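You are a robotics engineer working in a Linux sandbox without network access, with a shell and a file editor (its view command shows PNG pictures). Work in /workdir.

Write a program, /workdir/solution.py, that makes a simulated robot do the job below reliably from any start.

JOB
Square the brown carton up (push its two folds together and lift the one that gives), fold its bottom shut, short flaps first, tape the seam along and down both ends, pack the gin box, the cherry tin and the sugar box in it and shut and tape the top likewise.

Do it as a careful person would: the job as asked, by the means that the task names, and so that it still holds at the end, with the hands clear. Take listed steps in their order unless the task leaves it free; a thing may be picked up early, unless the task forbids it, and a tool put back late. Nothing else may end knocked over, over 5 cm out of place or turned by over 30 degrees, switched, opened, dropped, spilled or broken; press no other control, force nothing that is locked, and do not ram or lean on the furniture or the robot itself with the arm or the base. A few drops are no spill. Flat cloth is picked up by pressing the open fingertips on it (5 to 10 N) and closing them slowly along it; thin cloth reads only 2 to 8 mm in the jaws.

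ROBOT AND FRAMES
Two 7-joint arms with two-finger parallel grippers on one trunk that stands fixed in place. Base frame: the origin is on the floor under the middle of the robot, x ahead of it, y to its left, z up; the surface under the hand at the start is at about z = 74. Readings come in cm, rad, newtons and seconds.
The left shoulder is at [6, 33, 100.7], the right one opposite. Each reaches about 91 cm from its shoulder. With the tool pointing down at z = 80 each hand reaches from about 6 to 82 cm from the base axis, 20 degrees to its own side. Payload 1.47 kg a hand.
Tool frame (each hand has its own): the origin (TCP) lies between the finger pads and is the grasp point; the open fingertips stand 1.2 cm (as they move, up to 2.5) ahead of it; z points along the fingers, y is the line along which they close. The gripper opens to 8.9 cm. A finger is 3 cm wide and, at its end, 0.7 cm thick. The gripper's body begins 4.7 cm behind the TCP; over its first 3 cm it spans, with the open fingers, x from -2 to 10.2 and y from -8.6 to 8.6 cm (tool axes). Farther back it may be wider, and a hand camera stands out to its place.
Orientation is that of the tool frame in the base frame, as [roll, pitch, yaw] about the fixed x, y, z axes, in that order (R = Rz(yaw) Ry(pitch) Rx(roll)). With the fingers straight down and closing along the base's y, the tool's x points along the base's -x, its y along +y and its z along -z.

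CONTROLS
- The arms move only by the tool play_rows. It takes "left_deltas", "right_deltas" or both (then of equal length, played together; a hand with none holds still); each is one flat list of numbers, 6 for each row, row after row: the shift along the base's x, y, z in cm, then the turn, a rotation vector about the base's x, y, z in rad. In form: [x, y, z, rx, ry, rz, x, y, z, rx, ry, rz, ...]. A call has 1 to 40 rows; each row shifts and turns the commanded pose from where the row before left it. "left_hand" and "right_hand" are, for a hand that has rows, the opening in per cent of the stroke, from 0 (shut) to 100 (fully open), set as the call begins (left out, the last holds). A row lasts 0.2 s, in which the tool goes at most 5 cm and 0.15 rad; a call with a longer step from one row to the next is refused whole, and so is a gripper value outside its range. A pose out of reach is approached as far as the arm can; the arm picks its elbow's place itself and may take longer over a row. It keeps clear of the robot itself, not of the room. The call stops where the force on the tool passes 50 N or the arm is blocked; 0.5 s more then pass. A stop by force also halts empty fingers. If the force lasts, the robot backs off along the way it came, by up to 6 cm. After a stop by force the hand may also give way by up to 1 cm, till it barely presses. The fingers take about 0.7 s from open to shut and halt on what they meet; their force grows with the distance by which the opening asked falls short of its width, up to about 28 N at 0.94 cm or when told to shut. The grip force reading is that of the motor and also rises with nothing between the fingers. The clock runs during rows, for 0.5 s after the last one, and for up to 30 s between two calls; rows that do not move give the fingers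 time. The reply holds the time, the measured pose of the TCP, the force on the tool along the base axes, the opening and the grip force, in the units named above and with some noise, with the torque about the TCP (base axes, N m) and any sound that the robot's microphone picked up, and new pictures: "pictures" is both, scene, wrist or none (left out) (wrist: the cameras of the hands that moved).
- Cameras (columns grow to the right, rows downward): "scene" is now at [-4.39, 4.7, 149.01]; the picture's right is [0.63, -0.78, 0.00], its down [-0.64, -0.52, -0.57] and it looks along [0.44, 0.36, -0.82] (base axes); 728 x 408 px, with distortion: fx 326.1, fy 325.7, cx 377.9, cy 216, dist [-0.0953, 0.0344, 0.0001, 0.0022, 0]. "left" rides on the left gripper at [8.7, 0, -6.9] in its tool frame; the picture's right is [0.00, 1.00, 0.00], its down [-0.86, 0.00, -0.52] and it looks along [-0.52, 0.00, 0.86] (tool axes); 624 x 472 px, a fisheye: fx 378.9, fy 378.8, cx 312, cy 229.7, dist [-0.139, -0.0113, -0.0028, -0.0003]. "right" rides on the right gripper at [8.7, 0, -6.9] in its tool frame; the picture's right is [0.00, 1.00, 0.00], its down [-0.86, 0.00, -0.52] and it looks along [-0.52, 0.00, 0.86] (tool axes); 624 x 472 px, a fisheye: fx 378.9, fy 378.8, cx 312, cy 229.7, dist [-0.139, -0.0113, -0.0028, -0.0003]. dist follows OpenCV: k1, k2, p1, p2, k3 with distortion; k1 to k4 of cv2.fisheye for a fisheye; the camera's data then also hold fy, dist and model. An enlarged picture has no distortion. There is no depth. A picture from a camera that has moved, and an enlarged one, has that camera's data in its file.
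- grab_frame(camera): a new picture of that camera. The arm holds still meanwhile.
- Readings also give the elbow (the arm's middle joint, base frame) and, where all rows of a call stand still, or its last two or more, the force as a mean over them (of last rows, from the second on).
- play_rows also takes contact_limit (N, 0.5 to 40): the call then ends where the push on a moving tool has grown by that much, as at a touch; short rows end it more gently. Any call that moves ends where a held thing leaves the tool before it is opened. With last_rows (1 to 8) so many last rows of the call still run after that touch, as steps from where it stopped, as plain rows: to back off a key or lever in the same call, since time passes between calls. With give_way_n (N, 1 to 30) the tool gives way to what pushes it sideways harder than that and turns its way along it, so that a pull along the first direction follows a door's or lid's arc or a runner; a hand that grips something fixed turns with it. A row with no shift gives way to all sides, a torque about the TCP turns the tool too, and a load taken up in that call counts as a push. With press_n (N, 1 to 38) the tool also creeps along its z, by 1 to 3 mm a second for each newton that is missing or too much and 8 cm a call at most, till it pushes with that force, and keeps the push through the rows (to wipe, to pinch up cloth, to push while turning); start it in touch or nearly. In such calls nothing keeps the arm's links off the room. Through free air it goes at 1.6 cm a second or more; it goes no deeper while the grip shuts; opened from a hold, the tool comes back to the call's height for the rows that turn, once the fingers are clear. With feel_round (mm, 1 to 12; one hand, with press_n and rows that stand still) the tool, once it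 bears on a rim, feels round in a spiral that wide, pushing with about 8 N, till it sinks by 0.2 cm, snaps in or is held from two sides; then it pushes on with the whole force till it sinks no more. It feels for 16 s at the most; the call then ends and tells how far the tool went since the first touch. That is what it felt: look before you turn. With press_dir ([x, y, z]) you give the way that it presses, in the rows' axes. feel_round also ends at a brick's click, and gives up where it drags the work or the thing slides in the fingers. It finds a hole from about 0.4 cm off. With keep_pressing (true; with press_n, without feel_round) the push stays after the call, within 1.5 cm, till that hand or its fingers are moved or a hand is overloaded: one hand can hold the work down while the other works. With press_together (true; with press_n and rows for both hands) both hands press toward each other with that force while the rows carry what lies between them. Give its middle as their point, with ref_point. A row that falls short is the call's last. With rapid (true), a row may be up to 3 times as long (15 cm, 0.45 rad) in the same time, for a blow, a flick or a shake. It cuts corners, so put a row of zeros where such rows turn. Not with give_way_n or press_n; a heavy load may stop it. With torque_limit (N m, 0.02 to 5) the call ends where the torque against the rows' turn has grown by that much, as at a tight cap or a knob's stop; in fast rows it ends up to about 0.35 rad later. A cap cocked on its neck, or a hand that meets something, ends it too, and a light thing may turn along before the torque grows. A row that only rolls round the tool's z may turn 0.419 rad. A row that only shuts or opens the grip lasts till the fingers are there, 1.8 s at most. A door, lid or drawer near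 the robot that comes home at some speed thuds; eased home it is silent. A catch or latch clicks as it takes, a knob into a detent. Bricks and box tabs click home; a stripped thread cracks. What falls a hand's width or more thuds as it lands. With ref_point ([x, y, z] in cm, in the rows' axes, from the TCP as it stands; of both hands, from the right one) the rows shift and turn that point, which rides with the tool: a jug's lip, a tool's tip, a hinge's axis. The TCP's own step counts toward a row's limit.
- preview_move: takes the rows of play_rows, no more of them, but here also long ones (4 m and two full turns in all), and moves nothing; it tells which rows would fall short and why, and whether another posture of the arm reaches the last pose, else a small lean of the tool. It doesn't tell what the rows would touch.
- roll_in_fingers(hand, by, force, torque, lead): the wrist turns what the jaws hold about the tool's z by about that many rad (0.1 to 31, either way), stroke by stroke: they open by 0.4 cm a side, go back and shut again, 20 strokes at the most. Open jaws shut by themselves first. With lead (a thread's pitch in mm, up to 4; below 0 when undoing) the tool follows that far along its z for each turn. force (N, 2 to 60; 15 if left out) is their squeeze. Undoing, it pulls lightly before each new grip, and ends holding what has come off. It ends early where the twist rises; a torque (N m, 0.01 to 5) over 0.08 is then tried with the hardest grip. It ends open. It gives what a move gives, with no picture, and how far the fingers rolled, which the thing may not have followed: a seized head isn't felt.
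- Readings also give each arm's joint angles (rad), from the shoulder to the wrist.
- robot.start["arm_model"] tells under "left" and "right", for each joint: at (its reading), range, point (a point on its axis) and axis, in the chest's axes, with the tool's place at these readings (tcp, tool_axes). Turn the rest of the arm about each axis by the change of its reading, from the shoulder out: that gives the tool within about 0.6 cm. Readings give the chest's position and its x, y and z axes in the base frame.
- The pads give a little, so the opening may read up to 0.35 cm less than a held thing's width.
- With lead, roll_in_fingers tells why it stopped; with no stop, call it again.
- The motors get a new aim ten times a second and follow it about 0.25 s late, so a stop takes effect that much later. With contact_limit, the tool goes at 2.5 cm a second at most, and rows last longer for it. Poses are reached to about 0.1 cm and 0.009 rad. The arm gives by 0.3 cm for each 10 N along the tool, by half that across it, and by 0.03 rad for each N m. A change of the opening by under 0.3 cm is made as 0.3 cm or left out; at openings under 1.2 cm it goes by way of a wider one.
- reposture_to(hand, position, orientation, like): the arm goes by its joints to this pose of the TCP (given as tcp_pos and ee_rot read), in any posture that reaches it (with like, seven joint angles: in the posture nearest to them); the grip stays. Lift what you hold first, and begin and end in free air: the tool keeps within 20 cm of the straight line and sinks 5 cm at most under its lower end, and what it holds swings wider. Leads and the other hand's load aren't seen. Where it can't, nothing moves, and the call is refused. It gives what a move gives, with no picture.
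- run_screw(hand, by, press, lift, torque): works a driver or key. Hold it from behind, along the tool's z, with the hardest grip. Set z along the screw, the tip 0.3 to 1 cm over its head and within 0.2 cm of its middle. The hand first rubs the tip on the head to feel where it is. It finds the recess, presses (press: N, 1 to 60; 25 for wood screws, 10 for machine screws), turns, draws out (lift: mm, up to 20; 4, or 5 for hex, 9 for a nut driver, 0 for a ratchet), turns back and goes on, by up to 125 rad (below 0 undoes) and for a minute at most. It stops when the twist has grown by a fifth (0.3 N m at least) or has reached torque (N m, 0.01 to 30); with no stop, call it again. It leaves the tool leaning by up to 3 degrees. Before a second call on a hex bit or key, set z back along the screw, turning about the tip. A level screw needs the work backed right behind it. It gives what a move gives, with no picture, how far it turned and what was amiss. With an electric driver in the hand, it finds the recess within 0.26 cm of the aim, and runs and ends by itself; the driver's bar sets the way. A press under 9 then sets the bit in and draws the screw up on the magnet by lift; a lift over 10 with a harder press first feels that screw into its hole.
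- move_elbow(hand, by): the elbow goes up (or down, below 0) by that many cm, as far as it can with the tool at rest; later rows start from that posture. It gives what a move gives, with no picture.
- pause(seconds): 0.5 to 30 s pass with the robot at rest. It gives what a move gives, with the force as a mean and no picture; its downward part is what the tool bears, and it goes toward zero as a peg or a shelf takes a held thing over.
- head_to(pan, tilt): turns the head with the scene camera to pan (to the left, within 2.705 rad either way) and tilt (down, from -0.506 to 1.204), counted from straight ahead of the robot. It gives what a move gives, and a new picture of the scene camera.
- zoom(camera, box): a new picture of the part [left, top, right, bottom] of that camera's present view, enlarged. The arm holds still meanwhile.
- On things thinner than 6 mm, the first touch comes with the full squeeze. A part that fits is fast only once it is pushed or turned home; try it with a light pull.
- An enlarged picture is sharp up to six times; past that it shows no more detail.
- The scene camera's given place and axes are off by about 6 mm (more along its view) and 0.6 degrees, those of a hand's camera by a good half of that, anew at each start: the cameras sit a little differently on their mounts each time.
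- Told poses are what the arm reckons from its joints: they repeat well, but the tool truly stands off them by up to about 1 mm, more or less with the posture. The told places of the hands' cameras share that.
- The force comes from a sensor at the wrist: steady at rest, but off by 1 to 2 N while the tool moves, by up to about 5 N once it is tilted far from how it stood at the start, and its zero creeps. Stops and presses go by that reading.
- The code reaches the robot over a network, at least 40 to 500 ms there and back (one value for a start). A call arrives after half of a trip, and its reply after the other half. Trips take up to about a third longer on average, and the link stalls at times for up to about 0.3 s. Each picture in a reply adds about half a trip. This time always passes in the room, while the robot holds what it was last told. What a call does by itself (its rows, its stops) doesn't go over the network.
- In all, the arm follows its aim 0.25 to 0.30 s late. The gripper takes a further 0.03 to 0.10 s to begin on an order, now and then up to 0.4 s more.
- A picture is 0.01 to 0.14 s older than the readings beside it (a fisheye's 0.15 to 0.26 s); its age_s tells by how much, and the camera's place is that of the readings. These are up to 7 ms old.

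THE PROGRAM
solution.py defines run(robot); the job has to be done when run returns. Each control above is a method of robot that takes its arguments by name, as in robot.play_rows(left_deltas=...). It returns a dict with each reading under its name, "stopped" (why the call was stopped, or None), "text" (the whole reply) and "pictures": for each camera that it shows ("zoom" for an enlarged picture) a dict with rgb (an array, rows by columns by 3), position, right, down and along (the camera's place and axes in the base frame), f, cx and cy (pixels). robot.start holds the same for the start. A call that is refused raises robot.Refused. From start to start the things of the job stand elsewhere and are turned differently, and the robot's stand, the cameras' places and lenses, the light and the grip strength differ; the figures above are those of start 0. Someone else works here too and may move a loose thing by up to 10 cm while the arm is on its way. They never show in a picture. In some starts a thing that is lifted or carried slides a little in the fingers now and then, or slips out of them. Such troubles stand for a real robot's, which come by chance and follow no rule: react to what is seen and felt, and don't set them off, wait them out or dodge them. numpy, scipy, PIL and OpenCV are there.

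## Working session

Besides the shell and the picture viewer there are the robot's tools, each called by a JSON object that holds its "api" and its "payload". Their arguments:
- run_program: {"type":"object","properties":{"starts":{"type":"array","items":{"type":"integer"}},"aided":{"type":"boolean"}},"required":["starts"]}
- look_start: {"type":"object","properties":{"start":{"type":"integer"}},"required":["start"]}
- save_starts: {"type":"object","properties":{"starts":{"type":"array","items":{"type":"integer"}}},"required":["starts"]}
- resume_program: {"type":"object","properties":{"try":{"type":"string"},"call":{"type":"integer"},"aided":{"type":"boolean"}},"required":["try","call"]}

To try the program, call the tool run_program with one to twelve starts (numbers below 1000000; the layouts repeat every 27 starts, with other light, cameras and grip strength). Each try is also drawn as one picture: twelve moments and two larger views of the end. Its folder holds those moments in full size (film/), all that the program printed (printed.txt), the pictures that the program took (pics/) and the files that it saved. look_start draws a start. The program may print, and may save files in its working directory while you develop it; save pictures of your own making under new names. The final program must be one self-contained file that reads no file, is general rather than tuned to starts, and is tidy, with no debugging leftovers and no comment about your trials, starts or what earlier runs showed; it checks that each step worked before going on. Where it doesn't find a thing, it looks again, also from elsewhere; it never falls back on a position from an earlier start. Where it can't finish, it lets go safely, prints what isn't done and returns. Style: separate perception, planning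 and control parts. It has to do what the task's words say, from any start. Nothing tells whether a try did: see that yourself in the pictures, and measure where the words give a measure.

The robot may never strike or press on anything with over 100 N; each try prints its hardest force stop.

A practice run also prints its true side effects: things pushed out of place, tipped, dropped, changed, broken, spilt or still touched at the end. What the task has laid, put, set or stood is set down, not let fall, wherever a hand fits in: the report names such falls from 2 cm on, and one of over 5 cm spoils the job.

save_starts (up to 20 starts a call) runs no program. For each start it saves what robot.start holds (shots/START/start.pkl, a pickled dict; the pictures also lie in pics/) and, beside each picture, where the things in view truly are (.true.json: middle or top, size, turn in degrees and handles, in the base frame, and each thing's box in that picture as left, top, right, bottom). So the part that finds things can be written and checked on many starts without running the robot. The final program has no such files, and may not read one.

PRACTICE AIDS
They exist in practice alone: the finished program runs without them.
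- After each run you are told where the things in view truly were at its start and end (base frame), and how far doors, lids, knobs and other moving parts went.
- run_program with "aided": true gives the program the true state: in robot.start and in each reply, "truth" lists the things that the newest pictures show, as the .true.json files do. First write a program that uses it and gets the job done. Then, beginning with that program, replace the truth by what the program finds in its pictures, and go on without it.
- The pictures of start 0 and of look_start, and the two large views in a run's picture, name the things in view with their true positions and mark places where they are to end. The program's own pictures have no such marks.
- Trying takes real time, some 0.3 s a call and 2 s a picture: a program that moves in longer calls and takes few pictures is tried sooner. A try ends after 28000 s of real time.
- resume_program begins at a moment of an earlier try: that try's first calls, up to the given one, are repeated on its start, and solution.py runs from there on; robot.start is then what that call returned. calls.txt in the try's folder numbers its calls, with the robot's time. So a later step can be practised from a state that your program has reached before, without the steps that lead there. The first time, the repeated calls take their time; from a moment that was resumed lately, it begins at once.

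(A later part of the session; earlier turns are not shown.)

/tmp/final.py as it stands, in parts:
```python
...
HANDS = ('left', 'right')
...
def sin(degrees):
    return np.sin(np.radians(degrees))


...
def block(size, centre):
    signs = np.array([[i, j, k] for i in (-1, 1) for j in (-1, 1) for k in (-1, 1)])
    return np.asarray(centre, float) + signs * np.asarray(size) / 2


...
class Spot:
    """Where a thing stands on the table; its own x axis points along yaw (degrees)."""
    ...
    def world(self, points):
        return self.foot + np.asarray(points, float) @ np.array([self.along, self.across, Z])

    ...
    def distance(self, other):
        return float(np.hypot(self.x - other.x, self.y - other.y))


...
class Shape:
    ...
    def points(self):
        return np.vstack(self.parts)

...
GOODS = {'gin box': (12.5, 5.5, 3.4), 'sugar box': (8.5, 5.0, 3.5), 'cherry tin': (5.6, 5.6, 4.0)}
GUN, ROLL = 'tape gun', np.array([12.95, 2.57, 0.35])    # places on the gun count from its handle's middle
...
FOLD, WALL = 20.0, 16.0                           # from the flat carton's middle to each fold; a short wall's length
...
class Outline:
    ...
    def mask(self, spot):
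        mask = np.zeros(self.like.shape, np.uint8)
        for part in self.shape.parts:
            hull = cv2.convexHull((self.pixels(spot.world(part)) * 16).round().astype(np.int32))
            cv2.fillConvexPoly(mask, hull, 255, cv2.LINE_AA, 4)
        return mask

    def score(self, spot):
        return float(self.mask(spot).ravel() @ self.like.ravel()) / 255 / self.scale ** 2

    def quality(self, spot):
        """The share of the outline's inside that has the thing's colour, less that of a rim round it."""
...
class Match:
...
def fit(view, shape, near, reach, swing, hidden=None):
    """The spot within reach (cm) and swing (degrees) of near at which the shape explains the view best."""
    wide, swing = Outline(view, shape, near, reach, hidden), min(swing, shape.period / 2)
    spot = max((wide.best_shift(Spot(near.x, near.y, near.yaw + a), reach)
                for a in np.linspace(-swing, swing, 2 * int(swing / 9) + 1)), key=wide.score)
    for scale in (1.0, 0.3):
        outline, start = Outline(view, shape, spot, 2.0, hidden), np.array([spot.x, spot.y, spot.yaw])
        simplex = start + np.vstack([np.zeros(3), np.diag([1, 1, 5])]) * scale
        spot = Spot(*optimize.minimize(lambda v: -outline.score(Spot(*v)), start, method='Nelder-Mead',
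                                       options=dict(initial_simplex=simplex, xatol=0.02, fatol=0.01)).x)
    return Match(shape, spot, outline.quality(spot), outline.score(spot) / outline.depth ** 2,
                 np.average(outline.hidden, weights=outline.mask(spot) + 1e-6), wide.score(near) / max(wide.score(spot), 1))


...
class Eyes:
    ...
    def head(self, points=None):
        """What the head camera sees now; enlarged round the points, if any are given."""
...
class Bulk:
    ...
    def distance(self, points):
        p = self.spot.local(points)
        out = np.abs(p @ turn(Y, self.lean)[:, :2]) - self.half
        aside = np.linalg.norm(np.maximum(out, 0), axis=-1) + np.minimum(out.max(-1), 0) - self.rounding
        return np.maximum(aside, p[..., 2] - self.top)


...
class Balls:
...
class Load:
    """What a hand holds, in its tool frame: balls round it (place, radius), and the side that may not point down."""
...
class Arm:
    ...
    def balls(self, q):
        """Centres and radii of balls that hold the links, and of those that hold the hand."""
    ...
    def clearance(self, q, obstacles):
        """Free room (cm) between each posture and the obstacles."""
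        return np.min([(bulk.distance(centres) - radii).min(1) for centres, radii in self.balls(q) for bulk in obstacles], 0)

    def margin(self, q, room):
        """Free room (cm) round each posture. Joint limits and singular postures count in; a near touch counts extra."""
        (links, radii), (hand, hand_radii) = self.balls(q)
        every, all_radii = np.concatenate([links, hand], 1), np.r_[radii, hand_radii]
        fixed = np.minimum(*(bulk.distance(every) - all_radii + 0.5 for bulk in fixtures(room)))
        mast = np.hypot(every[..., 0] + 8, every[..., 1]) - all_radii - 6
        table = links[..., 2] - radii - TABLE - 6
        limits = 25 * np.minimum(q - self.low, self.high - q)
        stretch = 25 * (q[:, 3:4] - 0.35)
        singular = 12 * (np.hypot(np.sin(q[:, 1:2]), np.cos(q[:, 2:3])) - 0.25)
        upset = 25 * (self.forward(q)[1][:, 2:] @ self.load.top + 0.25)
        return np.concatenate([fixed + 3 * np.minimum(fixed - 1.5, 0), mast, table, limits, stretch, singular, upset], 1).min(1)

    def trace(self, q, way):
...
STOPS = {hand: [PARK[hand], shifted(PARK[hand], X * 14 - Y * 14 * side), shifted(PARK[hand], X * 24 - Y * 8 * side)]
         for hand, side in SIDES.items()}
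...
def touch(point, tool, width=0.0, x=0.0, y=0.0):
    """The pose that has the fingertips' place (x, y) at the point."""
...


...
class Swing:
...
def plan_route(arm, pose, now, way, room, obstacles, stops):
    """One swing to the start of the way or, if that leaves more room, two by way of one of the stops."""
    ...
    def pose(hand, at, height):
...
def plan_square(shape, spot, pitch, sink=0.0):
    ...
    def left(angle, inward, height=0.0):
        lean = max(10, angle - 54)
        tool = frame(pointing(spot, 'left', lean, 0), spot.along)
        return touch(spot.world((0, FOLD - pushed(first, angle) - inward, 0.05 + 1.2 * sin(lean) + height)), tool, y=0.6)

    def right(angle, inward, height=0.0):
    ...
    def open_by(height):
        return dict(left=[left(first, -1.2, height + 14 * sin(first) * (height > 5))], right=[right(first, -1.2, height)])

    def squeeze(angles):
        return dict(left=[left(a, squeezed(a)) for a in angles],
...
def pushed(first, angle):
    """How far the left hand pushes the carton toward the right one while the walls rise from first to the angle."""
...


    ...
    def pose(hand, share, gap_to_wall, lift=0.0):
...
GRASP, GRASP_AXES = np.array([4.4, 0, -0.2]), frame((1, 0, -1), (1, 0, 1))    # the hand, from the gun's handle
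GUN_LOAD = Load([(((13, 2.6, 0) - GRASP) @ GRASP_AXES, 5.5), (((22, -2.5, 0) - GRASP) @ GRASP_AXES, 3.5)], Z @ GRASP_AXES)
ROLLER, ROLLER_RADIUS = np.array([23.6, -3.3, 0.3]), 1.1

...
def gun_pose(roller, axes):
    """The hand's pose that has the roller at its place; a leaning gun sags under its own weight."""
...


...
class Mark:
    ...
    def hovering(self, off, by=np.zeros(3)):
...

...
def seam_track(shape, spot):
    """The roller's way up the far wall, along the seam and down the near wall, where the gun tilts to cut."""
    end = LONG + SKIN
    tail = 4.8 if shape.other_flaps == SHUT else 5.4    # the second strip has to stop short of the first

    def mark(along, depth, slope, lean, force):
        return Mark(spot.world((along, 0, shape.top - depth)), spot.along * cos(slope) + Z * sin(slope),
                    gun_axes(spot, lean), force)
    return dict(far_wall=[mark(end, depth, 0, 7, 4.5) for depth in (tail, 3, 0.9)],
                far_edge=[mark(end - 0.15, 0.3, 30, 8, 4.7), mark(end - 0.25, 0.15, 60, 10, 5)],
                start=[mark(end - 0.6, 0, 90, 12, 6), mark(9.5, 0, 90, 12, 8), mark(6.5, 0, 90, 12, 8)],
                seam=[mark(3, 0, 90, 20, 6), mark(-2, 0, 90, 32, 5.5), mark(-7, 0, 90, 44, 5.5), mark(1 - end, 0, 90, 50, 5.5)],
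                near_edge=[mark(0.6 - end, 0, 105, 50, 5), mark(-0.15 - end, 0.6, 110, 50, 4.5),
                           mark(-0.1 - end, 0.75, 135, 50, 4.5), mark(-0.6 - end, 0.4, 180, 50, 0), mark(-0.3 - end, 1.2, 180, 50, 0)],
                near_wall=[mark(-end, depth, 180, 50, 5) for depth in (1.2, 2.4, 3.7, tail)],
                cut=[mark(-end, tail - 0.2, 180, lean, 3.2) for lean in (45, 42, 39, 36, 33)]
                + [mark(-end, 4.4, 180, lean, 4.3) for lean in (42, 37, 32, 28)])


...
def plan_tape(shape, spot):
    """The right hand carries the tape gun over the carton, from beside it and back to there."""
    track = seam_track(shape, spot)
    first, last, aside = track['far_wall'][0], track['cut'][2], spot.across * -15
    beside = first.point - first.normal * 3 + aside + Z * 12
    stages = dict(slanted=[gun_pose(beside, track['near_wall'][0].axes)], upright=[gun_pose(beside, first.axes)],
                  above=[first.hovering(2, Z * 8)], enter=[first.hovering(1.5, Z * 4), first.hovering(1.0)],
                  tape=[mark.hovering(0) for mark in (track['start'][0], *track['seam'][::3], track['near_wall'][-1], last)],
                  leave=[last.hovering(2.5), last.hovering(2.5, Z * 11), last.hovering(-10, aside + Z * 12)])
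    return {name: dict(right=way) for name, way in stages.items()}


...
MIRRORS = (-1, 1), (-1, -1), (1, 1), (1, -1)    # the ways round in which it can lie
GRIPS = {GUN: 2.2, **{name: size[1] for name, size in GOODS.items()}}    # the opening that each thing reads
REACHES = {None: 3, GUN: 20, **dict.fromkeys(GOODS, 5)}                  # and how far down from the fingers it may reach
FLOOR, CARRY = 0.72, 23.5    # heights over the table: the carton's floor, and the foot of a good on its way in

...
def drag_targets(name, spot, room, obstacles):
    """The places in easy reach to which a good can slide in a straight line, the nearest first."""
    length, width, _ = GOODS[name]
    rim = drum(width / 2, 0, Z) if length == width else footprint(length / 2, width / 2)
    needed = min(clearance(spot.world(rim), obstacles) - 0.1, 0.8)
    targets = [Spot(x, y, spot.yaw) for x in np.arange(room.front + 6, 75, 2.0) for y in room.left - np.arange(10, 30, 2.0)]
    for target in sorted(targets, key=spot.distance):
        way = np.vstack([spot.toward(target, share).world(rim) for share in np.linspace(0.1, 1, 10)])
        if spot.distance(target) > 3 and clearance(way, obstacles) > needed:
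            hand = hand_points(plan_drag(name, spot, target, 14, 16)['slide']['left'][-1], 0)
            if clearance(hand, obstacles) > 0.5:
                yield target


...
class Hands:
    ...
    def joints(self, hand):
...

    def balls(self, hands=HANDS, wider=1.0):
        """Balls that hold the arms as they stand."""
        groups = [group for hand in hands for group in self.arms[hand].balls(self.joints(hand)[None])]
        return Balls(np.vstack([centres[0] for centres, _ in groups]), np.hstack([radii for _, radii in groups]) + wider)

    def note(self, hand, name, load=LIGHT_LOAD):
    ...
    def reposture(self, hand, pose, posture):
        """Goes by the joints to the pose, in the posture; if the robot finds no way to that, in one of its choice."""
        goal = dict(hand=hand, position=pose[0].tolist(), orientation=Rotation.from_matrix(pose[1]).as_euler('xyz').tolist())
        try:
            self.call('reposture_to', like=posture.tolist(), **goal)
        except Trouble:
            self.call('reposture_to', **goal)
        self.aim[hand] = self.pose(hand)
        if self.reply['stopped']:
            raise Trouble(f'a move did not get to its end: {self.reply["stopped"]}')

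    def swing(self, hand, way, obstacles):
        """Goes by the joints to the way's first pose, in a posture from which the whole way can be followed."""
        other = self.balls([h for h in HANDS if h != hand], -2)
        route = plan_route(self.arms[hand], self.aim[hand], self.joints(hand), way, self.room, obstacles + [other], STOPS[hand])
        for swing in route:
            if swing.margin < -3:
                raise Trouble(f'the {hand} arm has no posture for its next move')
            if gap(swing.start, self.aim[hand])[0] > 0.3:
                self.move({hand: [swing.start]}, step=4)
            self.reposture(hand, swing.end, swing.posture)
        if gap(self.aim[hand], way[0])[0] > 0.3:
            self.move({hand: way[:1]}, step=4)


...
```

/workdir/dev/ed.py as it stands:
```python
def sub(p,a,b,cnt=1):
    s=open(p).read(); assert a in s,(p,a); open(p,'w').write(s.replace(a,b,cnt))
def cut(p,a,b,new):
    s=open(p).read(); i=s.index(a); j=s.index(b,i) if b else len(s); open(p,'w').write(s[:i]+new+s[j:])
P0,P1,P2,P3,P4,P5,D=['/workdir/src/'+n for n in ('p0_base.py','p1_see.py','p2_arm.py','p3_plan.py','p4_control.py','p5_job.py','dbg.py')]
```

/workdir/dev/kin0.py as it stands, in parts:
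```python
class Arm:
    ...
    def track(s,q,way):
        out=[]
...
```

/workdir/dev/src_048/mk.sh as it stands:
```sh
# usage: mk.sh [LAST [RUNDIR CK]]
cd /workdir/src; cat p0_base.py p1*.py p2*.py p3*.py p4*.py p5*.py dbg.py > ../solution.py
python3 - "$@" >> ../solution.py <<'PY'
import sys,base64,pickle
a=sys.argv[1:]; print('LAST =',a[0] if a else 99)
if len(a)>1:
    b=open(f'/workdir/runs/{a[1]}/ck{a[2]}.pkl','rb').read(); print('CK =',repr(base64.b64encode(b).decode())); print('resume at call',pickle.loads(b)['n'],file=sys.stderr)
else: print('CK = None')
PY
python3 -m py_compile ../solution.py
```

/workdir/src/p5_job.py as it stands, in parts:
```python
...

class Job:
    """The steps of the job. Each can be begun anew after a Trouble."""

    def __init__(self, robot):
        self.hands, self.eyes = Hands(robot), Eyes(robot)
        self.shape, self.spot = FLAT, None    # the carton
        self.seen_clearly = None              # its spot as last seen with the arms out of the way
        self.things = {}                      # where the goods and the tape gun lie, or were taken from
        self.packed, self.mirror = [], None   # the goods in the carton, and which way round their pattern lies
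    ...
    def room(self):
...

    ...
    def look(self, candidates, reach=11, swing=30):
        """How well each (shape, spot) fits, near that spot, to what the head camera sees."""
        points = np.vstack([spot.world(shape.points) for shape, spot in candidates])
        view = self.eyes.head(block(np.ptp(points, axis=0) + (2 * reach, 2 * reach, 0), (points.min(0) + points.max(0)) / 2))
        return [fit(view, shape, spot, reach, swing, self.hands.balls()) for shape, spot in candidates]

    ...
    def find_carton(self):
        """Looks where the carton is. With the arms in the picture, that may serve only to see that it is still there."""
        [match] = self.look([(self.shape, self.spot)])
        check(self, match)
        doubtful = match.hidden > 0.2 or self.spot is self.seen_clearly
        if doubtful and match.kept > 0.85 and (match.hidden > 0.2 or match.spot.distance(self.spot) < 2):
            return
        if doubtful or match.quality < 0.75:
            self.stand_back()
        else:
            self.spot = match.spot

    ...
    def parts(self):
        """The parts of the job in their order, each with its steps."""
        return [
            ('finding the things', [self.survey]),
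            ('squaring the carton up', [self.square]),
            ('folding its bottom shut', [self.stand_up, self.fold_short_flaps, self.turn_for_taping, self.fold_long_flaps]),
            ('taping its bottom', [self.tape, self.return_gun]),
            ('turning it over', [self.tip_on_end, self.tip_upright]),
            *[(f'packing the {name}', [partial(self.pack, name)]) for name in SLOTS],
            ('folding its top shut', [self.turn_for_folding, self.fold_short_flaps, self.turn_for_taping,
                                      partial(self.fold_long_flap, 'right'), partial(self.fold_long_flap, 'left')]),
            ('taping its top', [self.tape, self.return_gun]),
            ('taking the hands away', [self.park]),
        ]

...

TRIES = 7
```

```bash
cd /workdir; cat > /tmp/e2.py <<'EOF'
exec(open('/workdir/dev/ed.py').read())
sub(P1,"""    return Match(shape, spot, outline.quality(spot), outline.score(spot) / outline.depth ** 2,
                 np.average(outline.hidden, weights=outline.mask(spot) + 1e-6), wide.score(near) / max(wide.score(spot), 1))
""","""    return Match(shape, spot, outline.quality(spot), cover=outline.score(spot) / outline.depth ** 2,
                 hidden=np.average(outline.hidden, weights=outline.mask(spot) + 1e-6),
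                 kept=wide.score(near) / max(wide.score(spot), 1))
""")
sub(P2,"""        return np.min([(bulk.distance(centres) - radii).min(1) for centres, radii in self.balls(q) for bulk in obstacles], 0)
""","""        return np.min([(bulk.distance(centres) - radii).min(1)
                       for centres, radii in self.balls(q) for bulk in obstacles], 0)
""")
sub(P2,"""        return np.concatenate([fixed + 3 * np.minimum(fixed - 1.5, 0), mast, table, limits, stretch, singular, upset], 1).min(1)
""","""        near = fixed + 3 * np.minimum(fixed - 1.5, 0)
        return np.concatenate([near, mast, table, limits, stretch, singular, upset], 1).min(1)
""")
sub(P3,"""        return touch(spot.world((0, FOLD - pushed(first, angle) - inward, 0.05 + 1.2 * sin(lean) + height)), tool, y=0.6)
""","""        fold = spot.world((0, FOLD - pushed(first, angle) - inward, 0.05 + 1.2 * sin(lean) + height))
        return touch(fold, tool, y=0.6)
""")
sub(P3,"""        return dict(left=[left(first, -1.2, height + 14 * sin(first) * (height > 5))], right=[right(first, -1.2, height)])
""","""        return dict(left=[left(first, -1.2, height + 14 * sin(first) * (height > 5))],
                    right=[right(first, -1.2, height)])
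""")
sub(P3,"""GUN_LOAD = Load([(((13, 2.6, 0) - GRASP) @ GRASP_AXES, 5.5), (((22, -2.5, 0) - GRASP) @ GRASP_AXES, 3.5)], Z @ GRASP_AXES)
""","""GUN_LOAD = Load([((centre - GRASP) @ GRASP_AXES, radius)
                 for centre, radius in (((13, 2.6, 0), 5.5), ((22, -2.5, 0), 3.5))], Z @ GRASP_AXES)
""")
sub(P3,"""                seam=[mark(3, 0, 90, 20, 6), mark(-2, 0, 90, 32, 5.5), mark(-7, 0, 90, 44, 5.5), mark(1 - end, 0, 90, 50, 5.5)],
                near_edge=[mark(0.6 - end, 0, 105, 50, 5), mark(-0.15 - end, 0.6, 110, 50, 4.5),
                           mark(-0.1 - end, 0.75, 135, 50, 4.5), mark(-0.6 - end, 0.4, 180, 50, 0), mark(-0.3 - end, 1.2, 180, 50, 0)],
""","""                seam=[mark(3, 0, 90, 20, 6), mark(-2, 0, 90, 32, 5.5), mark(-7, 0, 90, 44, 5.5),
                      mark(1 - end, 0, 90, 50, 5.5)],
                near_edge=[mark(0.6 - end, 0, 105, 50, 5), mark(-0.15 - end, 0.6, 110, 50, 4.5),
                           mark(-0.1 - end, 0.75, 135, 50, 4.5), mark(-0.6 - end, 0.4, 180, 50, 0),
                           mark(-0.3 - end, 1.2, 180, 50, 0)],
""")
sub(P3,"""    stages = dict(slanted=[gun_pose(beside, track['near_wall'][0].axes)], upright=[gun_pose(beside, first.axes)],
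                  above=[first.hovering(2, Z * 8)], enter=[first.hovering(1.5, Z * 4), first.hovering(1.0)],
                  tape=[mark.hovering(0) for mark in (track['start'][0], *track['seam'][::3], track['near_wall'][-1], last)],
""","""    main_marks = track['start'][0], *track['seam'][::3], track['near_wall'][-1], last
    stages = dict(slanted=[gun_pose(beside, track['near_wall'][0].axes)], upright=[gun_pose(beside, first.axes)],
                  above=[first.hovering(2, Z * 8)], enter=[first.hovering(1.5, Z * 4), first.hovering(1.0)],
                  tape=[mark.hovering(0) for mark in main_marks],
""")
sub(P3,"""GRIPS = {GUN: 2.2, **{name: size[1] for name, size in GOODS.items()}}    # the opening that each thing reads
REACHES = {None: 3, GUN: 20, **dict.fromkeys(GOODS, 5)}                  # and how far down from the fingers it may reach
""","""# The opening that each thing reads in the fingers, and how far down from them it may reach.
GRIPS = {GUN: 2.2, **{name: size[1] for name, size in GOODS.items()}}
REACHES = {None: 3, GUN: 20, **dict.fromkeys(GOODS, 5)}
""")
sub(P3,"""    targets = [Spot(x, y, spot.yaw) for x in np.arange(room.front + 6, 75, 2.0) for y in room.left - np.arange(10, 30, 2.0)]
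""","""    targets = [Spot(x, y, spot.yaw)
               for x in np.arange(room.front + 6, 75, 2.0) for y in room.left - np.arange(10, 30, 2.0)]
""")
sub(P4,"""        return Balls(np.vstack([centres[0] for centres, _ in groups]), np.hstack([radii for _, radii in groups]) + wider)
""","""        centres, radii = zip(*groups)
        return Balls(np.concatenate(centres, 1)[0], np.hstack(radii) + wider)
""")
sub(P4,"""        goal = dict(hand=hand, position=pose[0].tolist(), orientation=Rotation.from_matrix(pose[1]).as_euler('xyz').tolist())
""","""        goal = dict(hand=hand, position=pose[0].tolist(),
                    orientation=Rotation.from_matrix(pose[1]).as_euler('xyz').tolist())
""")
sub(P4,"""        other = self.balls([h for h in HANDS if h != hand], -2)
        route = plan_route(self.arms[hand], self.aim[hand], self.joints(hand), way, self.room, obstacles + [other], STOPS[hand])
""","""        obstacles = obstacles + [self.balls([other for other in HANDS if other != hand], -2)]
        route = plan_route(self.arms[hand], self.aim[hand], self.joints(hand), way, self.room, obstacles, STOPS[hand])
""")
sub(P5,"""        view = self.eyes.head(block(np.ptp(points, axis=0) + (2 * reach, 2 * reach, 0), (points.min(0) + points.max(0)) / 2))
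""","""        size, middle = np.ptp(points, axis=0), (points.min(0) + points.max(0)) / 2
        view = self.eyes.head(block(size + (2 * reach, 2 * reach, 0), middle))
""")
sub(P5,'''"""Looks where the carton is. With the arms in the picture, that may serve only to see that it is still there."""''','''"""Looks where the carton is. With the arms in the picture, that may only show that it is still there."""''')
sub(P5,"""            ('folding its bottom shut', [self.stand_up, self.fold_short_flaps, self.turn_for_taping, self.fold_long_flaps]),
""","""            ('folding its bottom shut', [self.stand_up, self.fold_short_flaps, self.turn_for_taping,
                                         self.fold_long_flaps]),
""")
sub(P5,"""TRIES = 7

""","")
sub(P5,"""class Job:""","""TRIES = 7    # for each step


class Job:""")
EOF
python3 /tmp/e2.py; tail -c 300 src/p5_job.py | cat -A | tail -5; python3 src/final.py /tmp/final.py; tail -40 /tmp/final.py; sh src/mk.sh; cat dev/mockall.sh; timeout 500 python3 dev/mock.py 3 2>&1 | tail -5
```

```text
                print(f'Beginning a step anew: {trouble}.')$
                troubled(self)$
$
$
$
2169 lines; long: []
            ('squaring the carton up', [self.square]),
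            ('folding its bottom shut', [self.stand_up, self.fold_short_flaps, self.turn_for_taping,
                                         self.fold_long_flaps]),
            ('taping its bottom', [self.tape, self.return_gun]),
            ('turning it over', [self.tip_on_end, self.tip_upright]),
            *[(f'packing the {name}', [partial(self.pack, name)]) for name in SLOTS],
            ('folding its top shut', [self.turn_for_folding, self.fold_short_flaps, self.turn_for_taping,
                                      partial(self.fold_long_flap, 'right'), partial(self.fold_long_flap, 'left')]),
            ('taping its top', [self.tape, self.return_gun]),
            ('taking the hands away', [self.park]),
        ]

    def achieve(self, step):
        """Does a step, and begins it anew if it runs into trouble."""
        for attempt in range(1, TRIES + 1):
            try:
                if attempt > 1:
                    self.withdraw()
                return step()
            except Trouble as trouble:
                if attempt == TRIES:
                    raise
                print(f'Beginning a step anew: {trouble}.')




def run(robot):
    job = Job(robot)
    parts = job.parts()
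    for done, (_, steps) in enumerate(parts):
        try:
            for step in steps:
                job.achieve(step)
        except Exception as trouble:
            print(f'Giving up: {trouble}.')
            job.let_go()
            print('Not done:', '; '.join(name for name, _ in parts[done:]))
            return
    print('The carton is packed, and taped at its bottom and its top.')
cd /workdir; export OMP_NUM_THREADS=1; (python3 dev/mock.py $(seq 0 13) > /tmp/m0.txt 2>&1 &  python3 dev/mock.py $(seq 14 26) > /tmp/m1.txt 2>&1; wait); cat /tmp/m0.txt /tmp/m1.txt | grep -v "^   sim" | sed -E 's/ front.*//' | cut -c1-140 | awk '/^start/{printf "\n%s:",$2;next}{$1=$1;printf " [%s]",$0}'
           ~~~~~~~~~~~~~~~^^^^^^^^^^^^
  File "/workdir/dev/mock.py", line 95, in grip
    r.w[hand]=h.reply[hand+'_gripper_width']=w=w if w else {'turn':.36,'take_gun':2.2}.get(fr.function) or GRIPS[fr.frame.f_locals['name']]; return w
                                                                                                                 ~~~~~~~~~~~~~~~~~^^^^^^^^
KeyError: "local variable ''name'' is not defined"
```

```bash
cd /workdir; python3 - <<'EOF'
s=open('/workdir/src/p5_job.py').read().rstrip('\n')+'\n\n'; open('/workdir/src/p5_job.py','w').write(s)
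EOF
sed -i "s/'take_gun':2.2/'grip_gun':2.2/" dev/mock.py; sh src/mk.sh; timeout 500 python3 dev/mock.py 3 2>&1 | tail -5 | cut -c1-200
```

```text
start 3 front 38 left 56 back 79
   9 tip_upright (48.0 14.5 0.0) r=0.1 lim2/repo
   sim 687 cpu 24
```

{"api": "run_program", "payload": {"starts": [27,28,29,30,31,32,33,34,35,36,37,38], "aided": true}}

```text
start 27: the program ran to its end; ended at 839 s after 525 calls; force stops 0; side effects: none; picture: runs/067_start27/film.png
truly, at the start (base frame, cm): brown carton middle [39.6, 23.5, 74.2], turned -70.0 degrees; gin box middle [53.5, 53.3, 75.7], turned -89.0 degrees; brown carton inside top [35.4, 21.9, 82.3], turned -70.0 degrees; cherry tin middle [39.7, 45.9, 76.0], turned -33.0 degrees; sugar box middle [62.4, 52.1, 75.7], turned -66.0 degrees; brown carton back wall middle [45.1, 8.5, 75.1], turned to 178.0 degrees (shut 90.0, open 0.0); brown carton back bottom flap middle [36.5, 5.3, 75.1], turned to 0.0 degrees (shut 90.0, open 0.0); brown carton back top flap middle [53.7, 11.6, 75.1], turned to 0.0 degrees (shut 90.0, open 0.0); brown carton left wall middle [38.2, 27.2, 74.8], turned to 2.0 degrees (shut 90.0, open 0.0); red tape gun middle [53.2, -12.4, 76.9], turned -11.0 degrees; brown carton left bottom flap middle [30.0, 24.2, 74.8], turned to 0.0 degrees (shut 90.0, open 0.0); brown carton left top flap middle [46.4, 30.3, 74.8], turned to 0.0 degrees (shut 90.0, open 0.0); brown carton front bottom flap middle [31.0, 20.3, 74.2], turned to 0.0 degrees (shut 90.0, open 0.0); brown carton front top flap middle [48.1, 26.6, 74.2], turned to 0.0 degrees (shut 90.0, open 0.0)
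truly, at the end (base frame, cm): brown carton middle [46.0, 10.0, 79.2], turned 178.0 degrees; gin box middle [53.5, 53.3, 75.7], turned -89.0 degrees; brown carton inside top [46.3, 18.1, 74.8], turned 178.0 degrees; cherry tin middle [39.7, 45.9, 76.0], turned -33.0 degrees; sugar box middle [62.4, 52.1, 75.7], turned -66.0 degrees; brown carton right top flap middle [33.8, 18.6, 88.0], turned to 0.0 degrees (shut 90.0, open 0.0); brown carton back top flap middle [46.0, 26.3, 88.4], turned to 0.3 degrees (shut 90.0, open 0.0); brown carton right wall middle [33.8, 18.6, 79.2], turned to 87.6 degrees (shut 90.0, open 0.0); brown carton front top flap middle [46.0, 10.0, 88.4], turned to 0.8 degrees (shut 90.0, open 0.0); brown carton back wall middle [46.0, 26.3, 79.2], turned to 92.4 degrees (shut 90.0, open 0.0)
truly, parts that move: brown carton back wall turns from 90 (shut) to 0 (open) degrees: 178 at the start, 45 to 178 on the way, 92.4 at the end; brown carton back bottom flap turns from 90 (shut) to 0 (open) degrees: 0 at the start, 0 to 90.3 on the way, 90.2 at the end; brown carton back top flap turns from 90 (shut) to 0 (open) degrees: 0 at the start, 0 to 0.8 on the way, 0.3 at the end; brown carton left wall turns from 90 (shut) to 0 (open) degrees: 2 at the start, 2 to 135 on the way, 87.6 at the end; brown carton left bottom flap turns from 90 (shut) to 0 (open) degrees: 0 at the start, 0 to 153.9 on the way, 89.9 at the end; brown carton left top flap turns from 90 (shut) to 0 (open) degrees: 0 at the start, 0 to 0 on the way, 0 at the end; brown carton front bottom flap turns from 90 (shut) to 0 (open) degrees: 0 at the start, -0.1 to 90.3 on the way, 90.2 at the end; brown carton front top flap turns from 90 (shut) to 0 (open) degrees: 0 at the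 start, 0 to 1.3 on the way, 0.8 at the end
Beginning a step anew: the gin box could not be got at.
Beginning a step anew: the gin box could not be got at.
Beginning a step anew: the gin box could not be got at.
Beginning a step anew: the gin box could not be got at.
Beginning a step anew: the gin box could not be got at.
Beginning a step anew: the gin box could not be got at.
FAILED in 10 pack gin box
END after 10 pack gin box call 525 real 1173

start 28: the program ran to its end; ended at 493 s after 216 calls; force stops 0; side effects: kit taper is still touched; picture: runs/067_start28/film.png
truly, at the start (base frame, cm): brown carton middle [57.7, 11.3, 74.2], turned -90.0 degrees; gin box middle [70.4, 43.5, 75.7], turned -52.0 degrees; brown carton inside top [53.3, 11.3, 82.3], turned -90.0 degrees; cherry tin middle [77.1, 29.8, 76.0], turned -77.0 degrees; sugar box middle [48.4, 37.8, 75.7], turned -109.0 degrees; brown carton back wall middle [57.8, -4.7, 75.1], turned to 178.0 degrees (shut 90.0, open 0.0); brown carton back bottom flap middle [48.6, -4.7, 75.1], turned to 0.0 degrees (shut 90.0, open 0.0); brown carton back top flap middle [66.9, -4.7, 75.1], turned to 0.0 degrees (shut 90.0, open 0.0); brown carton front bottom flap middle [48.6, 11.3, 74.2], turned to 0.0 degrees (shut 90.0, open 0.0); brown carton left wall middle [57.7, 15.3, 74.8], turned to 2.0 degrees (shut 90.0, open 0.0); brown carton front top flap middle [66.9, 11.3, 74.2], turned to 0.0 degrees (shut 90.0, open 0.0); brown carton left bottom flap middle [49.0, 15.3, 74.8], turned to 0.0 degrees (shut 90.0, open 0.0); brown carton left top flap middle [66.5, 15.3, 74.8], turned to 0.0 degrees (shut 90.0, open 0.0); red tape gun middle [61.9, -24.3, 76.9], turned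 0.0 degrees; leaflet middle [93.9, 18.1, 87.3], turned -87.0 degrees
truly, at the end (base frame, cm): brown carton middle [50.3, -2.0, 87.1], turned 1.0 degrees; gin box middle [70.4, 43.5, 75.7], turned -52.0 degrees; brown carton inside top [50.2, 6.1, 91.6], turned 1.0 degrees; cherry tin middle [77.1, 29.8, 76.0], turned -77.0 degrees; sugar box middle [48.4, 37.8, 75.7], turned -109.0 degrees; red tape gun middle [60.6, -30.5, 78.7], turned -1.0 degrees; bar caddy middle [67.9, -47.3, 76.9], turned -90.0 degrees; brown carton front top flap middle [50.3, -2.0, 78.0], turned to 0.3 degrees (shut 90.0, open 0.0); brown carton front bottom flap middle [50.3, 1.0, 94.9], turned to 48.6 degrees (shut 90.0, open 0.0); brown carton right top flap middle [62.7, 6.4, 78.4], turned to -0.0 degrees (shut 90.0, open 0.0); brown carton right wall middle [62.7, 6.4, 87.1], turned to 87.6 degrees (shut 90.0, open 0.0); brown carton right bottom flap middle [58.6, 6.5, 91.8], turned to 89.7 degrees (shut 90.0, open 0.0); brown carton left top flap middle [38.3, 5.9, 78.4], turned to 0.0 degrees (shut 90.0, open 0.0); brown carton left bottom flap middle [42.4, 5.8, 91.8], turned to 89.8 degrees (shut 90.0, open 0.0); brown carton left wall middle [38.3, 5.9, 87.1], turned to 87.6 degrees (shut 90.0, open 0.0); brown carton back bottom flap middle [50.7, 11.3, 94.9], turned to 48.2 degrees (shut 90.0, open 0.0)
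truly, parts that move: brown carton back wall turns from 90 (shut) to 0 (open) degrees: 178 at the start, 45 to 178 on the way, 92.4 at the end; brown carton back bottom flap turns from 90 (shut) to 0 (open) degrees: 0 at the start, 0 to 89.5 on the way, 48.2 at the end; brown carton back top flap turns from 90 (shut) to 0 (open) degrees: 0 at the start, 0 to 1.1 on the way, 1.1 at the end; brown carton front bottom flap turns from 90 (shut) to 0 (open) degrees: 0 at the start, -0.3 to 90 on the way, 48.6 at the end; brown carton left wall turns from 90 (shut) to 0 (open) degrees: 2 at the start, 2 to 135 on the way, 87.6 at the end; brown carton front top flap turns from 90 (shut) to 0 (open) degrees: 0 at the start, 0 to 0.6 on the way, 0.3 at the end; brown carton left bottom flap turns from 90 (shut) to 0 (open) degrees: 0 at the start, 0 to 151.3 on the way, 89.8 at the end; brown carton left top flap turns from 90 (shut) to 0 (open) degrees: 0 at the start, 0 to 0 on the way, 0 at the end
SOUND 124 heard: thud
Beginning a step anew: a move did not get to its end: stopped in row 5 (right hand): the held thing left the tool; the commanded pose is now the measured one.
Beginning a step anew: the handle is not between the fingers.
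Beginning a step anew: something is in the way of a hand.
Beginning a step anew: something is in the way of a hand.
Beginning a step anew: something is in the way of a hand.
Beginning a step anew: something is in the way of a hand.
FAILED in 6 tape
END after 6 tape call 216 real 577

start 29: the program ran to its end; ended at 865 s after 441 calls; force stops 0; side effects: none; picture: runs/067_start29/film.png
truly, at the start (base frame, cm): gin box middle [69.2, 39.9, 75.7], turned 172.0 degrees; brown carton inside top [52.3, 11.2, 82.3], turned -97.0 degrees; cherry tin middle [54.4, 35.3, 76.0], turned 61.0 degrees; sugar box middle [44.2, 34.0, 75.7], turned -68.0 degrees; brown carton back bottom flap middle [45.6, -4.1, 75.1], turned to 0.0 degrees (shut 90.0, open 0.0); brown carton back wall middle [54.7, -5.2, 75.1], turned to 178.0 degrees (shut 90.0, open 0.0); brown carton front bottom flap middle [47.6, 11.8, 74.2], turned to 0.0 degrees (shut 90.0, open 0.0); brown carton left bottom flap middle [48.5, 15.7, 74.8], turned to 0.0 degrees (shut 90.0, open 0.0); brown carton left wall middle [57.2, 14.6, 74.8], turned to 2.0 degrees (shut 90.0, open 0.0); brown carton back top flap middle [63.7, -6.4, 75.1], turned to 0.0 degrees (shut 90.0, open 0.0); brown carton front top flap middle [65.7, 9.5, 74.2], turned to 0.0 degrees (shut 90.0, open 0.0); brown carton left top flap middle [65.9, 13.5, 74.8], turned to 0.0 degrees (shut 90.0, open 0.0); red tape gun middle [61.3, -26.1, 76.9], turned 5.0 degrees
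truly, at the end (base frame, cm): brown carton middle [49.7, 13.9, 79.2], turned 2.0 degrees; gin box middle [51.2, 5.0, 76.4], turned -130.0 degrees; brown carton inside top [50.0, 5.7, 74.8], turned 2.0 degrees; cherry tin middle [58.2, 3.7, 76.7], turned -84.0 degrees; sugar box middle [43.5, 8.1, 76.5], turned -44.0 degrees
truly, parts that move: brown carton back bottom flap turns from 90 (shut) to 0 (open) degrees: 0 at the start, 0 to 90.3 on the way, 90 at the end; brown carton back wall turns from 90 (shut) to 0 (open) degrees: 178 at the start, 45 to 178 on the way, 91.1 at the end; brown carton front bottom flap turns from 90 (shut) to 0 (open) degrees: 0 at the start, -0.2 to 90.3 on the way, 90 at the end; brown carton left bottom flap turns from 90 (shut) to 0 (open) degrees: 0 at the start, 0 to 152 on the way, 89.7 at the end; brown carton left wall turns from 90 (shut) to 0 (open) degrees: 2 at the start, 2 to 135 on the way, 88.9 at the end; brown carton back top flap turns from 90 (shut) to 0 (open) degrees: 0 at the start, -0.5 to 90.3 on the way, 90.2 at the end; brown carton front top flap turns from 90 (shut) to 0 (open) degrees: 0 at the start, 0 to 90.3 on the way, 90.2 at the end; brown carton left top flap turns from 90 (shut) to 0 (open) degrees: 0 at the start, 0 to 126.3 on the way, 90 at the end
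END after 20 park call 441 real 1225

start 30: the program ran to its end; ended at 949 s after 475 calls; force stops 0; side effects: none; picture: runs/067_start30/film.png
truly, at the start (base frame, cm): brown carton middle [49.2, 23.5, 74.2], turned -85.0 degrees; gin box middle [68.7, 42.1, 75.7], turned -120.0 degrees; brown carton inside top [44.7, 23.1, 82.3], turned -85.0 degrees; cherry tin middle [44.6, 50.3, 76.0], turned 150.0 degrees; sugar box middle [52.0, 41.1, 75.7], turned -178.0 degrees; brown carton back bottom flap middle [41.4, 6.8, 75.1], turned to 0.0 degrees (shut 90.0, open 0.0); brown carton back wall middle [50.5, 7.6, 75.1], turned to 178.0 degrees (shut 90.0, open 0.0); brown carton back top flap middle [59.6, 8.3, 75.1], turned to 0.0 degrees (shut 90.0, open 0.0); brown carton front bottom flap middle [40.1, 22.7, 74.2], turned to 0.0 degrees (shut 90.0, open 0.0); brown carton left bottom flap middle [40.1, 26.8, 74.8], turned to 0.0 degrees (shut 90.0, open 0.0); brown carton left wall middle [48.9, 27.5, 74.8], turned to 2.0 degrees (shut 90.0, open 0.0); brown carton front top flap middle [58.3, 24.2, 74.2], turned to 0.0 degrees (shut 90.0, open 0.0); brown carton left top flap middle [57.6, 28.2, 74.8], turned to 0.0 degrees (shut 90.0, open 0.0)
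truly, at the end (base frame, cm): brown carton middle [50.0, 13.7, 79.2], turned 1.0 degrees; gin box middle [49.4, 4.7, 76.4], turned 137.0 degrees; brown carton inside top [50.2, 5.5, 74.8], turned 1.0 degrees; cherry tin middle [42.8, 2.8, 76.7], turned -102.0 degrees; sugar box middle [56.8, 8.6, 76.5], turned 47.0 degrees
truly, parts that move: brown carton back bottom flap turns from 90 (shut) to 0 (open) degrees: 0 at the start, 0 to 90.3 on the way, 90 at the end; brown carton back wall turns from 90 (shut) to 0 (open) degrees: 178 at the start, 45 to 178 on the way, 91.1 at the end; brown carton back top flap turns from 90 (shut) to 0 (open) degrees: 0 at the start, -0.1 to 90.3 on the way, 90.2 at the end; brown carton front bottom flap turns from 90 (shut) to 0 (open) degrees: 0 at the start, 0 to 90.3 on the way, 90 at the end; brown carton left bottom flap turns from 90 (shut) to 0 (open) degrees: 0 at the start, 0 to 150 on the way, 89.7 at the end; brown carton left wall turns from 90 (shut) to 0 (open) degrees: 2 at the start, 2 to 135 on the way, 88.9 at the end; brown carton front top flap turns from 90 (shut) to 0 (open) degrees: 0 at the start, 0 to 90.3 on the way, 90.3 at the end; brown carton left top flap turns from 90 (shut) to 0 (open) degrees: 0 at the start, 0 to 124.6 on the way, 90 at the end
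SOUND 125 heard: thud
Beginning a step anew: a move did not get to its end: stopped in row 11 (right hand): the held thing left the tool; the commanded pose is now the measured one.
Beginning a step anew: a move did not get to its end: stopped in row 1 (right hand): the held thing left the tool; the commanded pose is now the measured one.
END after 20 park call 475 real 1308

start 31: the program ran to its end; ended at 1081 s after 575 calls; force stops 0; side effects: none; picture: runs/067_start31/film.png
truly, at the start (base frame, cm): gin box middle [64.6, 34.9, 75.7], turned 17.0 degrees; brown carton inside top [56.7, 15.1, 82.3], turned -116.0 degrees; cherry tin middle [65.5, 46.1, 76.0], turned 95.0 degrees; sugar box middle [44.0, 42.2, 75.7], turned 45.0 degrees; brown carton back bottom flap middle [45.5, 2.7, 75.1], turned to 0.0 degrees (shut 90.0, open 0.0); brown carton back wall middle [53.7, -1.2, 75.1], turned to 178.0 degrees (shut 90.0, open 0.0); brown carton back top flap middle [61.9, -5.2, 75.1], turned to 0.0 degrees (shut 90.0, open 0.0); brown carton front bottom flap middle [52.5, 17.1, 74.2], turned to 0.0 degrees (shut 90.0, open 0.0); brown carton left bottom flap middle [54.6, 20.6, 74.8], turned to 0.0 degrees (shut 90.0, open 0.0); brown carton left wall middle [62.4, 16.8, 74.8], turned to 2.0 degrees (shut 90.0, open 0.0); brown carton front top flap middle [68.9, 9.2, 74.2], turned to 0.0 degrees (shut 90.0, open 0.0); red tape gun middle [62.8, -20.4, 76.9], turned 10.0 degrees; brown carton left top flap middle [70.3, 13.0, 74.8], turned to 0.0 degrees (shut 90.0, open 0.0)
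truly, at the end (base frame, cm): brown carton middle [49.7, 13.8, 79.2], turned 2.0 degrees; gin box middle [49.3, 4.9, 76.4], turned 136.0 degrees; brown carton inside top [50.0, 5.6, 74.8], turned 2.0 degrees; cherry tin middle [42.4, 3.0, 76.7], turned -157.0 degrees; sugar box middle [56.6, 8.7, 76.5], turned 48.0 degrees
truly, parts that move: brown carton back bottom flap turns from 90 (shut) to 0 (open) degrees: 0 at the start, -0.8 to 90.3 on the way, 90 at the end; brown carton back wall turns from 90 (shut) to 0 (open) degrees: 178 at the start, 45 to 178 on the way, 91.1 at the end; brown carton back top flap turns from 90 (shut) to 0 (open) degrees: 0 at the start, -0.9 to 90.3 on the way, 90.2 at the end; brown carton front bottom flap turns from 90 (shut) to 0 (open) degrees: 0 at the start, -0.8 to 90.3 on the way, 90 at the end; brown carton left bottom flap turns from 90 (shut) to 0 (open) degrees: 0 at the start, 0 to 146.7 on the way, 89.7 at the end; brown carton left wall turns from 90 (shut) to 0 (open) degrees: 2 at the start, 2 to 135 on the way, 88.9 at the end; brown carton front top flap turns from 90 (shut) to 0 (open) degrees: 0 at the start, -4.3 to 90.3 on the way, 90.2 at the end; brown carton left top flap turns from 90 (shut) to 0 (open) degrees: 0 at the start, -0.4 to 123 on the way, 90 at the end
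Beginning a step anew: the strip is not all there.
The gun has to swing [-0.53  0.12  0.87  1.97  2.61 -0.37 -2.59]
The posture was refused right [-0.53  0.12  0.87  1.97  2.61 -0.37 -2.59] [ 0.39 -0.45  0.03  2.53  1.52  0.48  0.34]
Beginning a step anew: a move was refused: it found no way there; nothing moved.
END after 20 park call 575 real 1536

start 32: the program ran to its end; ended at 896 s after 506 calls; force stops 0; side effects: none; picture: runs/067_start32/film.png
truly, at the start (base frame, cm): brown carton middle [51.1, 7.3, 74.2], turned -78.0 degrees; gin box middle [66.4, 32.4, 75.7], turned 91.0 degrees; brown carton inside top [46.7, 6.3, 82.3], turned -78.0 degrees; cherry tin middle [50.7, 28.6, 76.0], turned 68.0 degrees; sugar box middle [50.4, 38.9, 75.7], turned -62.0 degrees; brown carton back wall middle [54.5, -8.3, 75.1], turned to 178.0 degrees (shut 90.0, open 0.0); brown carton back top flap middle [63.4, -6.4, 75.1], turned to 0.0 degrees (shut 90.0, open 0.0); brown carton back bottom flap middle [45.5, -10.3, 75.1], turned to 0.0 degrees (shut 90.0, open 0.0); brown carton left wall middle [50.2, 11.2, 74.8], turned to 2.0 degrees (shut 90.0, open 0.0); brown carton front top flap middle [60.0, 9.2, 74.2], turned to 0.0 degrees (shut 90.0, open 0.0); brown carton front bottom flap middle [42.2, 5.4, 74.2], turned to 0.0 degrees (shut 90.0, open 0.0); brown carton left top flap middle [58.8, 13.1, 74.8], turned to 0.0 degrees (shut 90.0, open 0.0); brown carton left bottom flap middle [41.7, 9.4, 74.8], turned to 0.0 degrees (shut 90.0, open 0.0); red tape gun middle [66.6, -25.8, 76.9], turned -17.0 degrees
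truly, at the end (base frame, cm): brown carton middle [49.7, 13.9, 79.2], turned 2.0 degrees; gin box middle [49.4, 4.8, 76.4], turned -44.0 degrees; brown carton inside top [50.0, 5.7, 74.8], turned 2.0 degrees; cherry tin middle [42.5, 2.9, 76.7], turned 175.0 degrees; sugar box middle [56.8, 8.8, 76.5], turned -133.0 degrees
truly, parts that move: brown carton back wall turns from 90 (shut) to 0 (open) degrees: 178 at the start, 45 to 178 on the way, 91.1 at the end; brown carton back top flap turns from 90 (shut) to 0 (open) degrees: 0 at the start, -0.3 to 90.3 on the way, 90.2 at the end; brown carton back bottom flap turns from 90 (shut) to 0 (open) degrees: 0 at the start, 0 to 90.3 on the way, 90 at the end; brown carton left wall turns from 90 (shut) to 0 (open) degrees: 2 at the start, 2 to 135 on the way, 89 at the end; brown carton front top flap turns from 90 (shut) to 0 (open) degrees: 0 at the start, 0 to 90.3 on the way, 90.3 at the end; brown carton front bottom flap turns from 90 (shut) to 0 (open) degrees: 0 at the start, -0.1 to 90.3 on the way, 90 at the end; brown carton left top flap turns from 90 (shut) to 0 (open) degrees: 0 at the start, 0 to 125.1 on the way, 90 at the end; brown carton left bottom flap turns from 90 (shut) to 0 (open) degrees: 0 at the start, 0 to 151.6 on the way, 89.7 at the end
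TRUE MOVE 249 sugar box [50.4 38.9 75.7] [52.9 37.4 75.7] -63.0 0
TRUE MOVE 250 sugar box [52.9 37.4 75.7] [58.4 34.  75.7] -66.0 0
The posture was refused left [-1.58 -0.54  1.62  1.8   0.19  1.46 -1.26] [ 0.6   0.15  0.04  1.8  -0.42  1.1  -1.71]
Beginning a step anew: a move did not get to its end: stopped in row 6 (left hand): the held thing left the tool; the commanded pose is now the measured one.
Beginning a step anew: the tape gun has slid in the fingers.
END after 20 park call 506 real 1296

start 33: the program ran to its end; ended at 948 s after 551 calls; force stops 0; side effects: none; picture: runs/067_start33/film.png
truly, at the start (base frame, cm): brown carton middle [50.6, 10.9, 74.2], turned -59.0 degrees; gin box middle [60.0, 31.0, 75.7], turned -2.0 degrees; brown carton inside top [46.8, 8.6, 82.3], turned -59.0 degrees; cherry tin middle [59.0, 40.7, 76.0], turned 140.0 degrees; sugar box middle [47.4, 34.4, 75.7], turned 101.0 degrees; brown carton back bottom flap middle [50.9, -7.5, 75.1], turned to 0.0 degrees (shut 90.0, open 0.0); brown carton back wall middle [58.8, -2.8, 75.1], turned to 178.0 degrees (shut 90.0, open 0.0); brown carton front bottom flap middle [42.7, 6.3, 74.2], turned to 0.0 degrees (shut 90.0, open 0.0); brown carton left bottom flap middle [41.0, 9.9, 74.8], turned to 0.0 degrees (shut 90.0, open 0.0); brown carton left wall middle [48.5, 14.4, 74.8], turned to 2.0 degrees (shut 90.0, open 0.0); brown carton back top flap middle [66.6, 1.9, 75.1], turned to 0.0 degrees (shut 90.0, open 0.0); brown carton front top flap middle [58.4, 15.6, 74.2], turned to 0.0 degrees (shut 90.0, open 0.0); brown carton left top flap middle [56.0, 18.8, 74.8], turned to 0.0 degrees (shut 90.0, open 0.0); red tape gun middle [58.2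, -27.5, 76.9], turned 11.0 degrees
truly, at the end (base frame, cm): brown carton middle [49.7, 13.7, 79.2], turned 2.0 degrees; gin box middle [50.8, 4.7, 76.4], turned 50.0 degrees; brown carton inside top [50.0, 5.6, 74.8], turned 2.0 degrees; cherry tin middle [57.7, 3.7, 76.7], turned -11.0 degrees; sugar box middle [43.4, 7.8, 76.5], turned 136.0 degrees
truly, parts that move: brown carton back bottom flap turns from 90 (shut) to 0 (open) degrees: 0 at the start, 0 to 90.3 on the way, 90 at the end; brown carton back wall turns from 90 (shut) to 0 (open) degrees: 178 at the start, 45 to 178 on the way, 91.1 at the end; brown carton front bottom flap turns from 90 (shut) to 0 (open) degrees: 0 at the start, -0.3 to 90.3 on the way, 90 at the end; brown carton left bottom flap turns from 90 (shut) to 0 (open) degrees: 0 at the start, 0 to 152.2 on the way, 89.7 at the end; brown carton left wall turns from 90 (shut) to 0 (open) degrees: 2 at the start, 2 to 135 on the way, 88.9 at the end; brown carton back top flap turns from 90 (shut) to 0 (open) degrees: 0 at the start, -0.5 to 90.3 on the way, 90.2 at the end; brown carton front top flap turns from 90 (shut) to 0 (open) degrees: 0 at the start, 0 to 90.3 on the way, 90.3 at the end; brown carton left top flap turns from 90 (shut) to 0 (open) degrees: 0 at the start, 0 to 126 on the way, 90 at the end
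Beginning a step anew: the left arm has no room for its next move.
Beginning a step anew: a move did not get to its end: stopped in row 5 (left hand): the held thing left the tool; the commanded pose is now the measured one.
Beginning a step anew: the tape gun has slid in the fingers.
SOUND 500 heard: thud
Beginning a step anew: a move did not get to its end: stopped in row 5 (right hand): the held thing left the tool; the commanded pose is now the measured one.
Beginning a step anew: the right arm has no posture for its next move.
Beginning a step anew: the right arm has no posture for its next move.
The posture was refused right [ 0.04 -0.94 -0.02  2.18 -0.01  1.9  -0.24] [ 1.73  0.95 -0.92  1.06 -0.24  1.79 -0.35]
Beginning a step anew: a move was refused: it found no way there; nothing moved.
The posture was refused right [ 0.04 -0.94 -0.02  2.18 -0.01  1.9  -0.24] [ 1.74  0.94 -0.92  1.07 -0.25  1.78 -0.35]
Beginning a step anew: a move was refused: it found no way there; nothing moved.
The posture was refused right [ 0.17 -0.16  0.02  1.65  0.    1.65 -0.08] [ 1.64  0.92 -0.77  1.01 -0.34  1.82 -0.31]
Beginning a step anew: a move was refused: it found no way there; nothing moved.
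The posture was refused right [ 0.04 -0.94 -0.02  2.18 -0.01  1.9  -0.24] [ 1.74  0.94 -0.92  1.07 -0.25  1.77 -0.35]
FAILED in 19 return_gun
END after 19 return_gun call 551 real 1416

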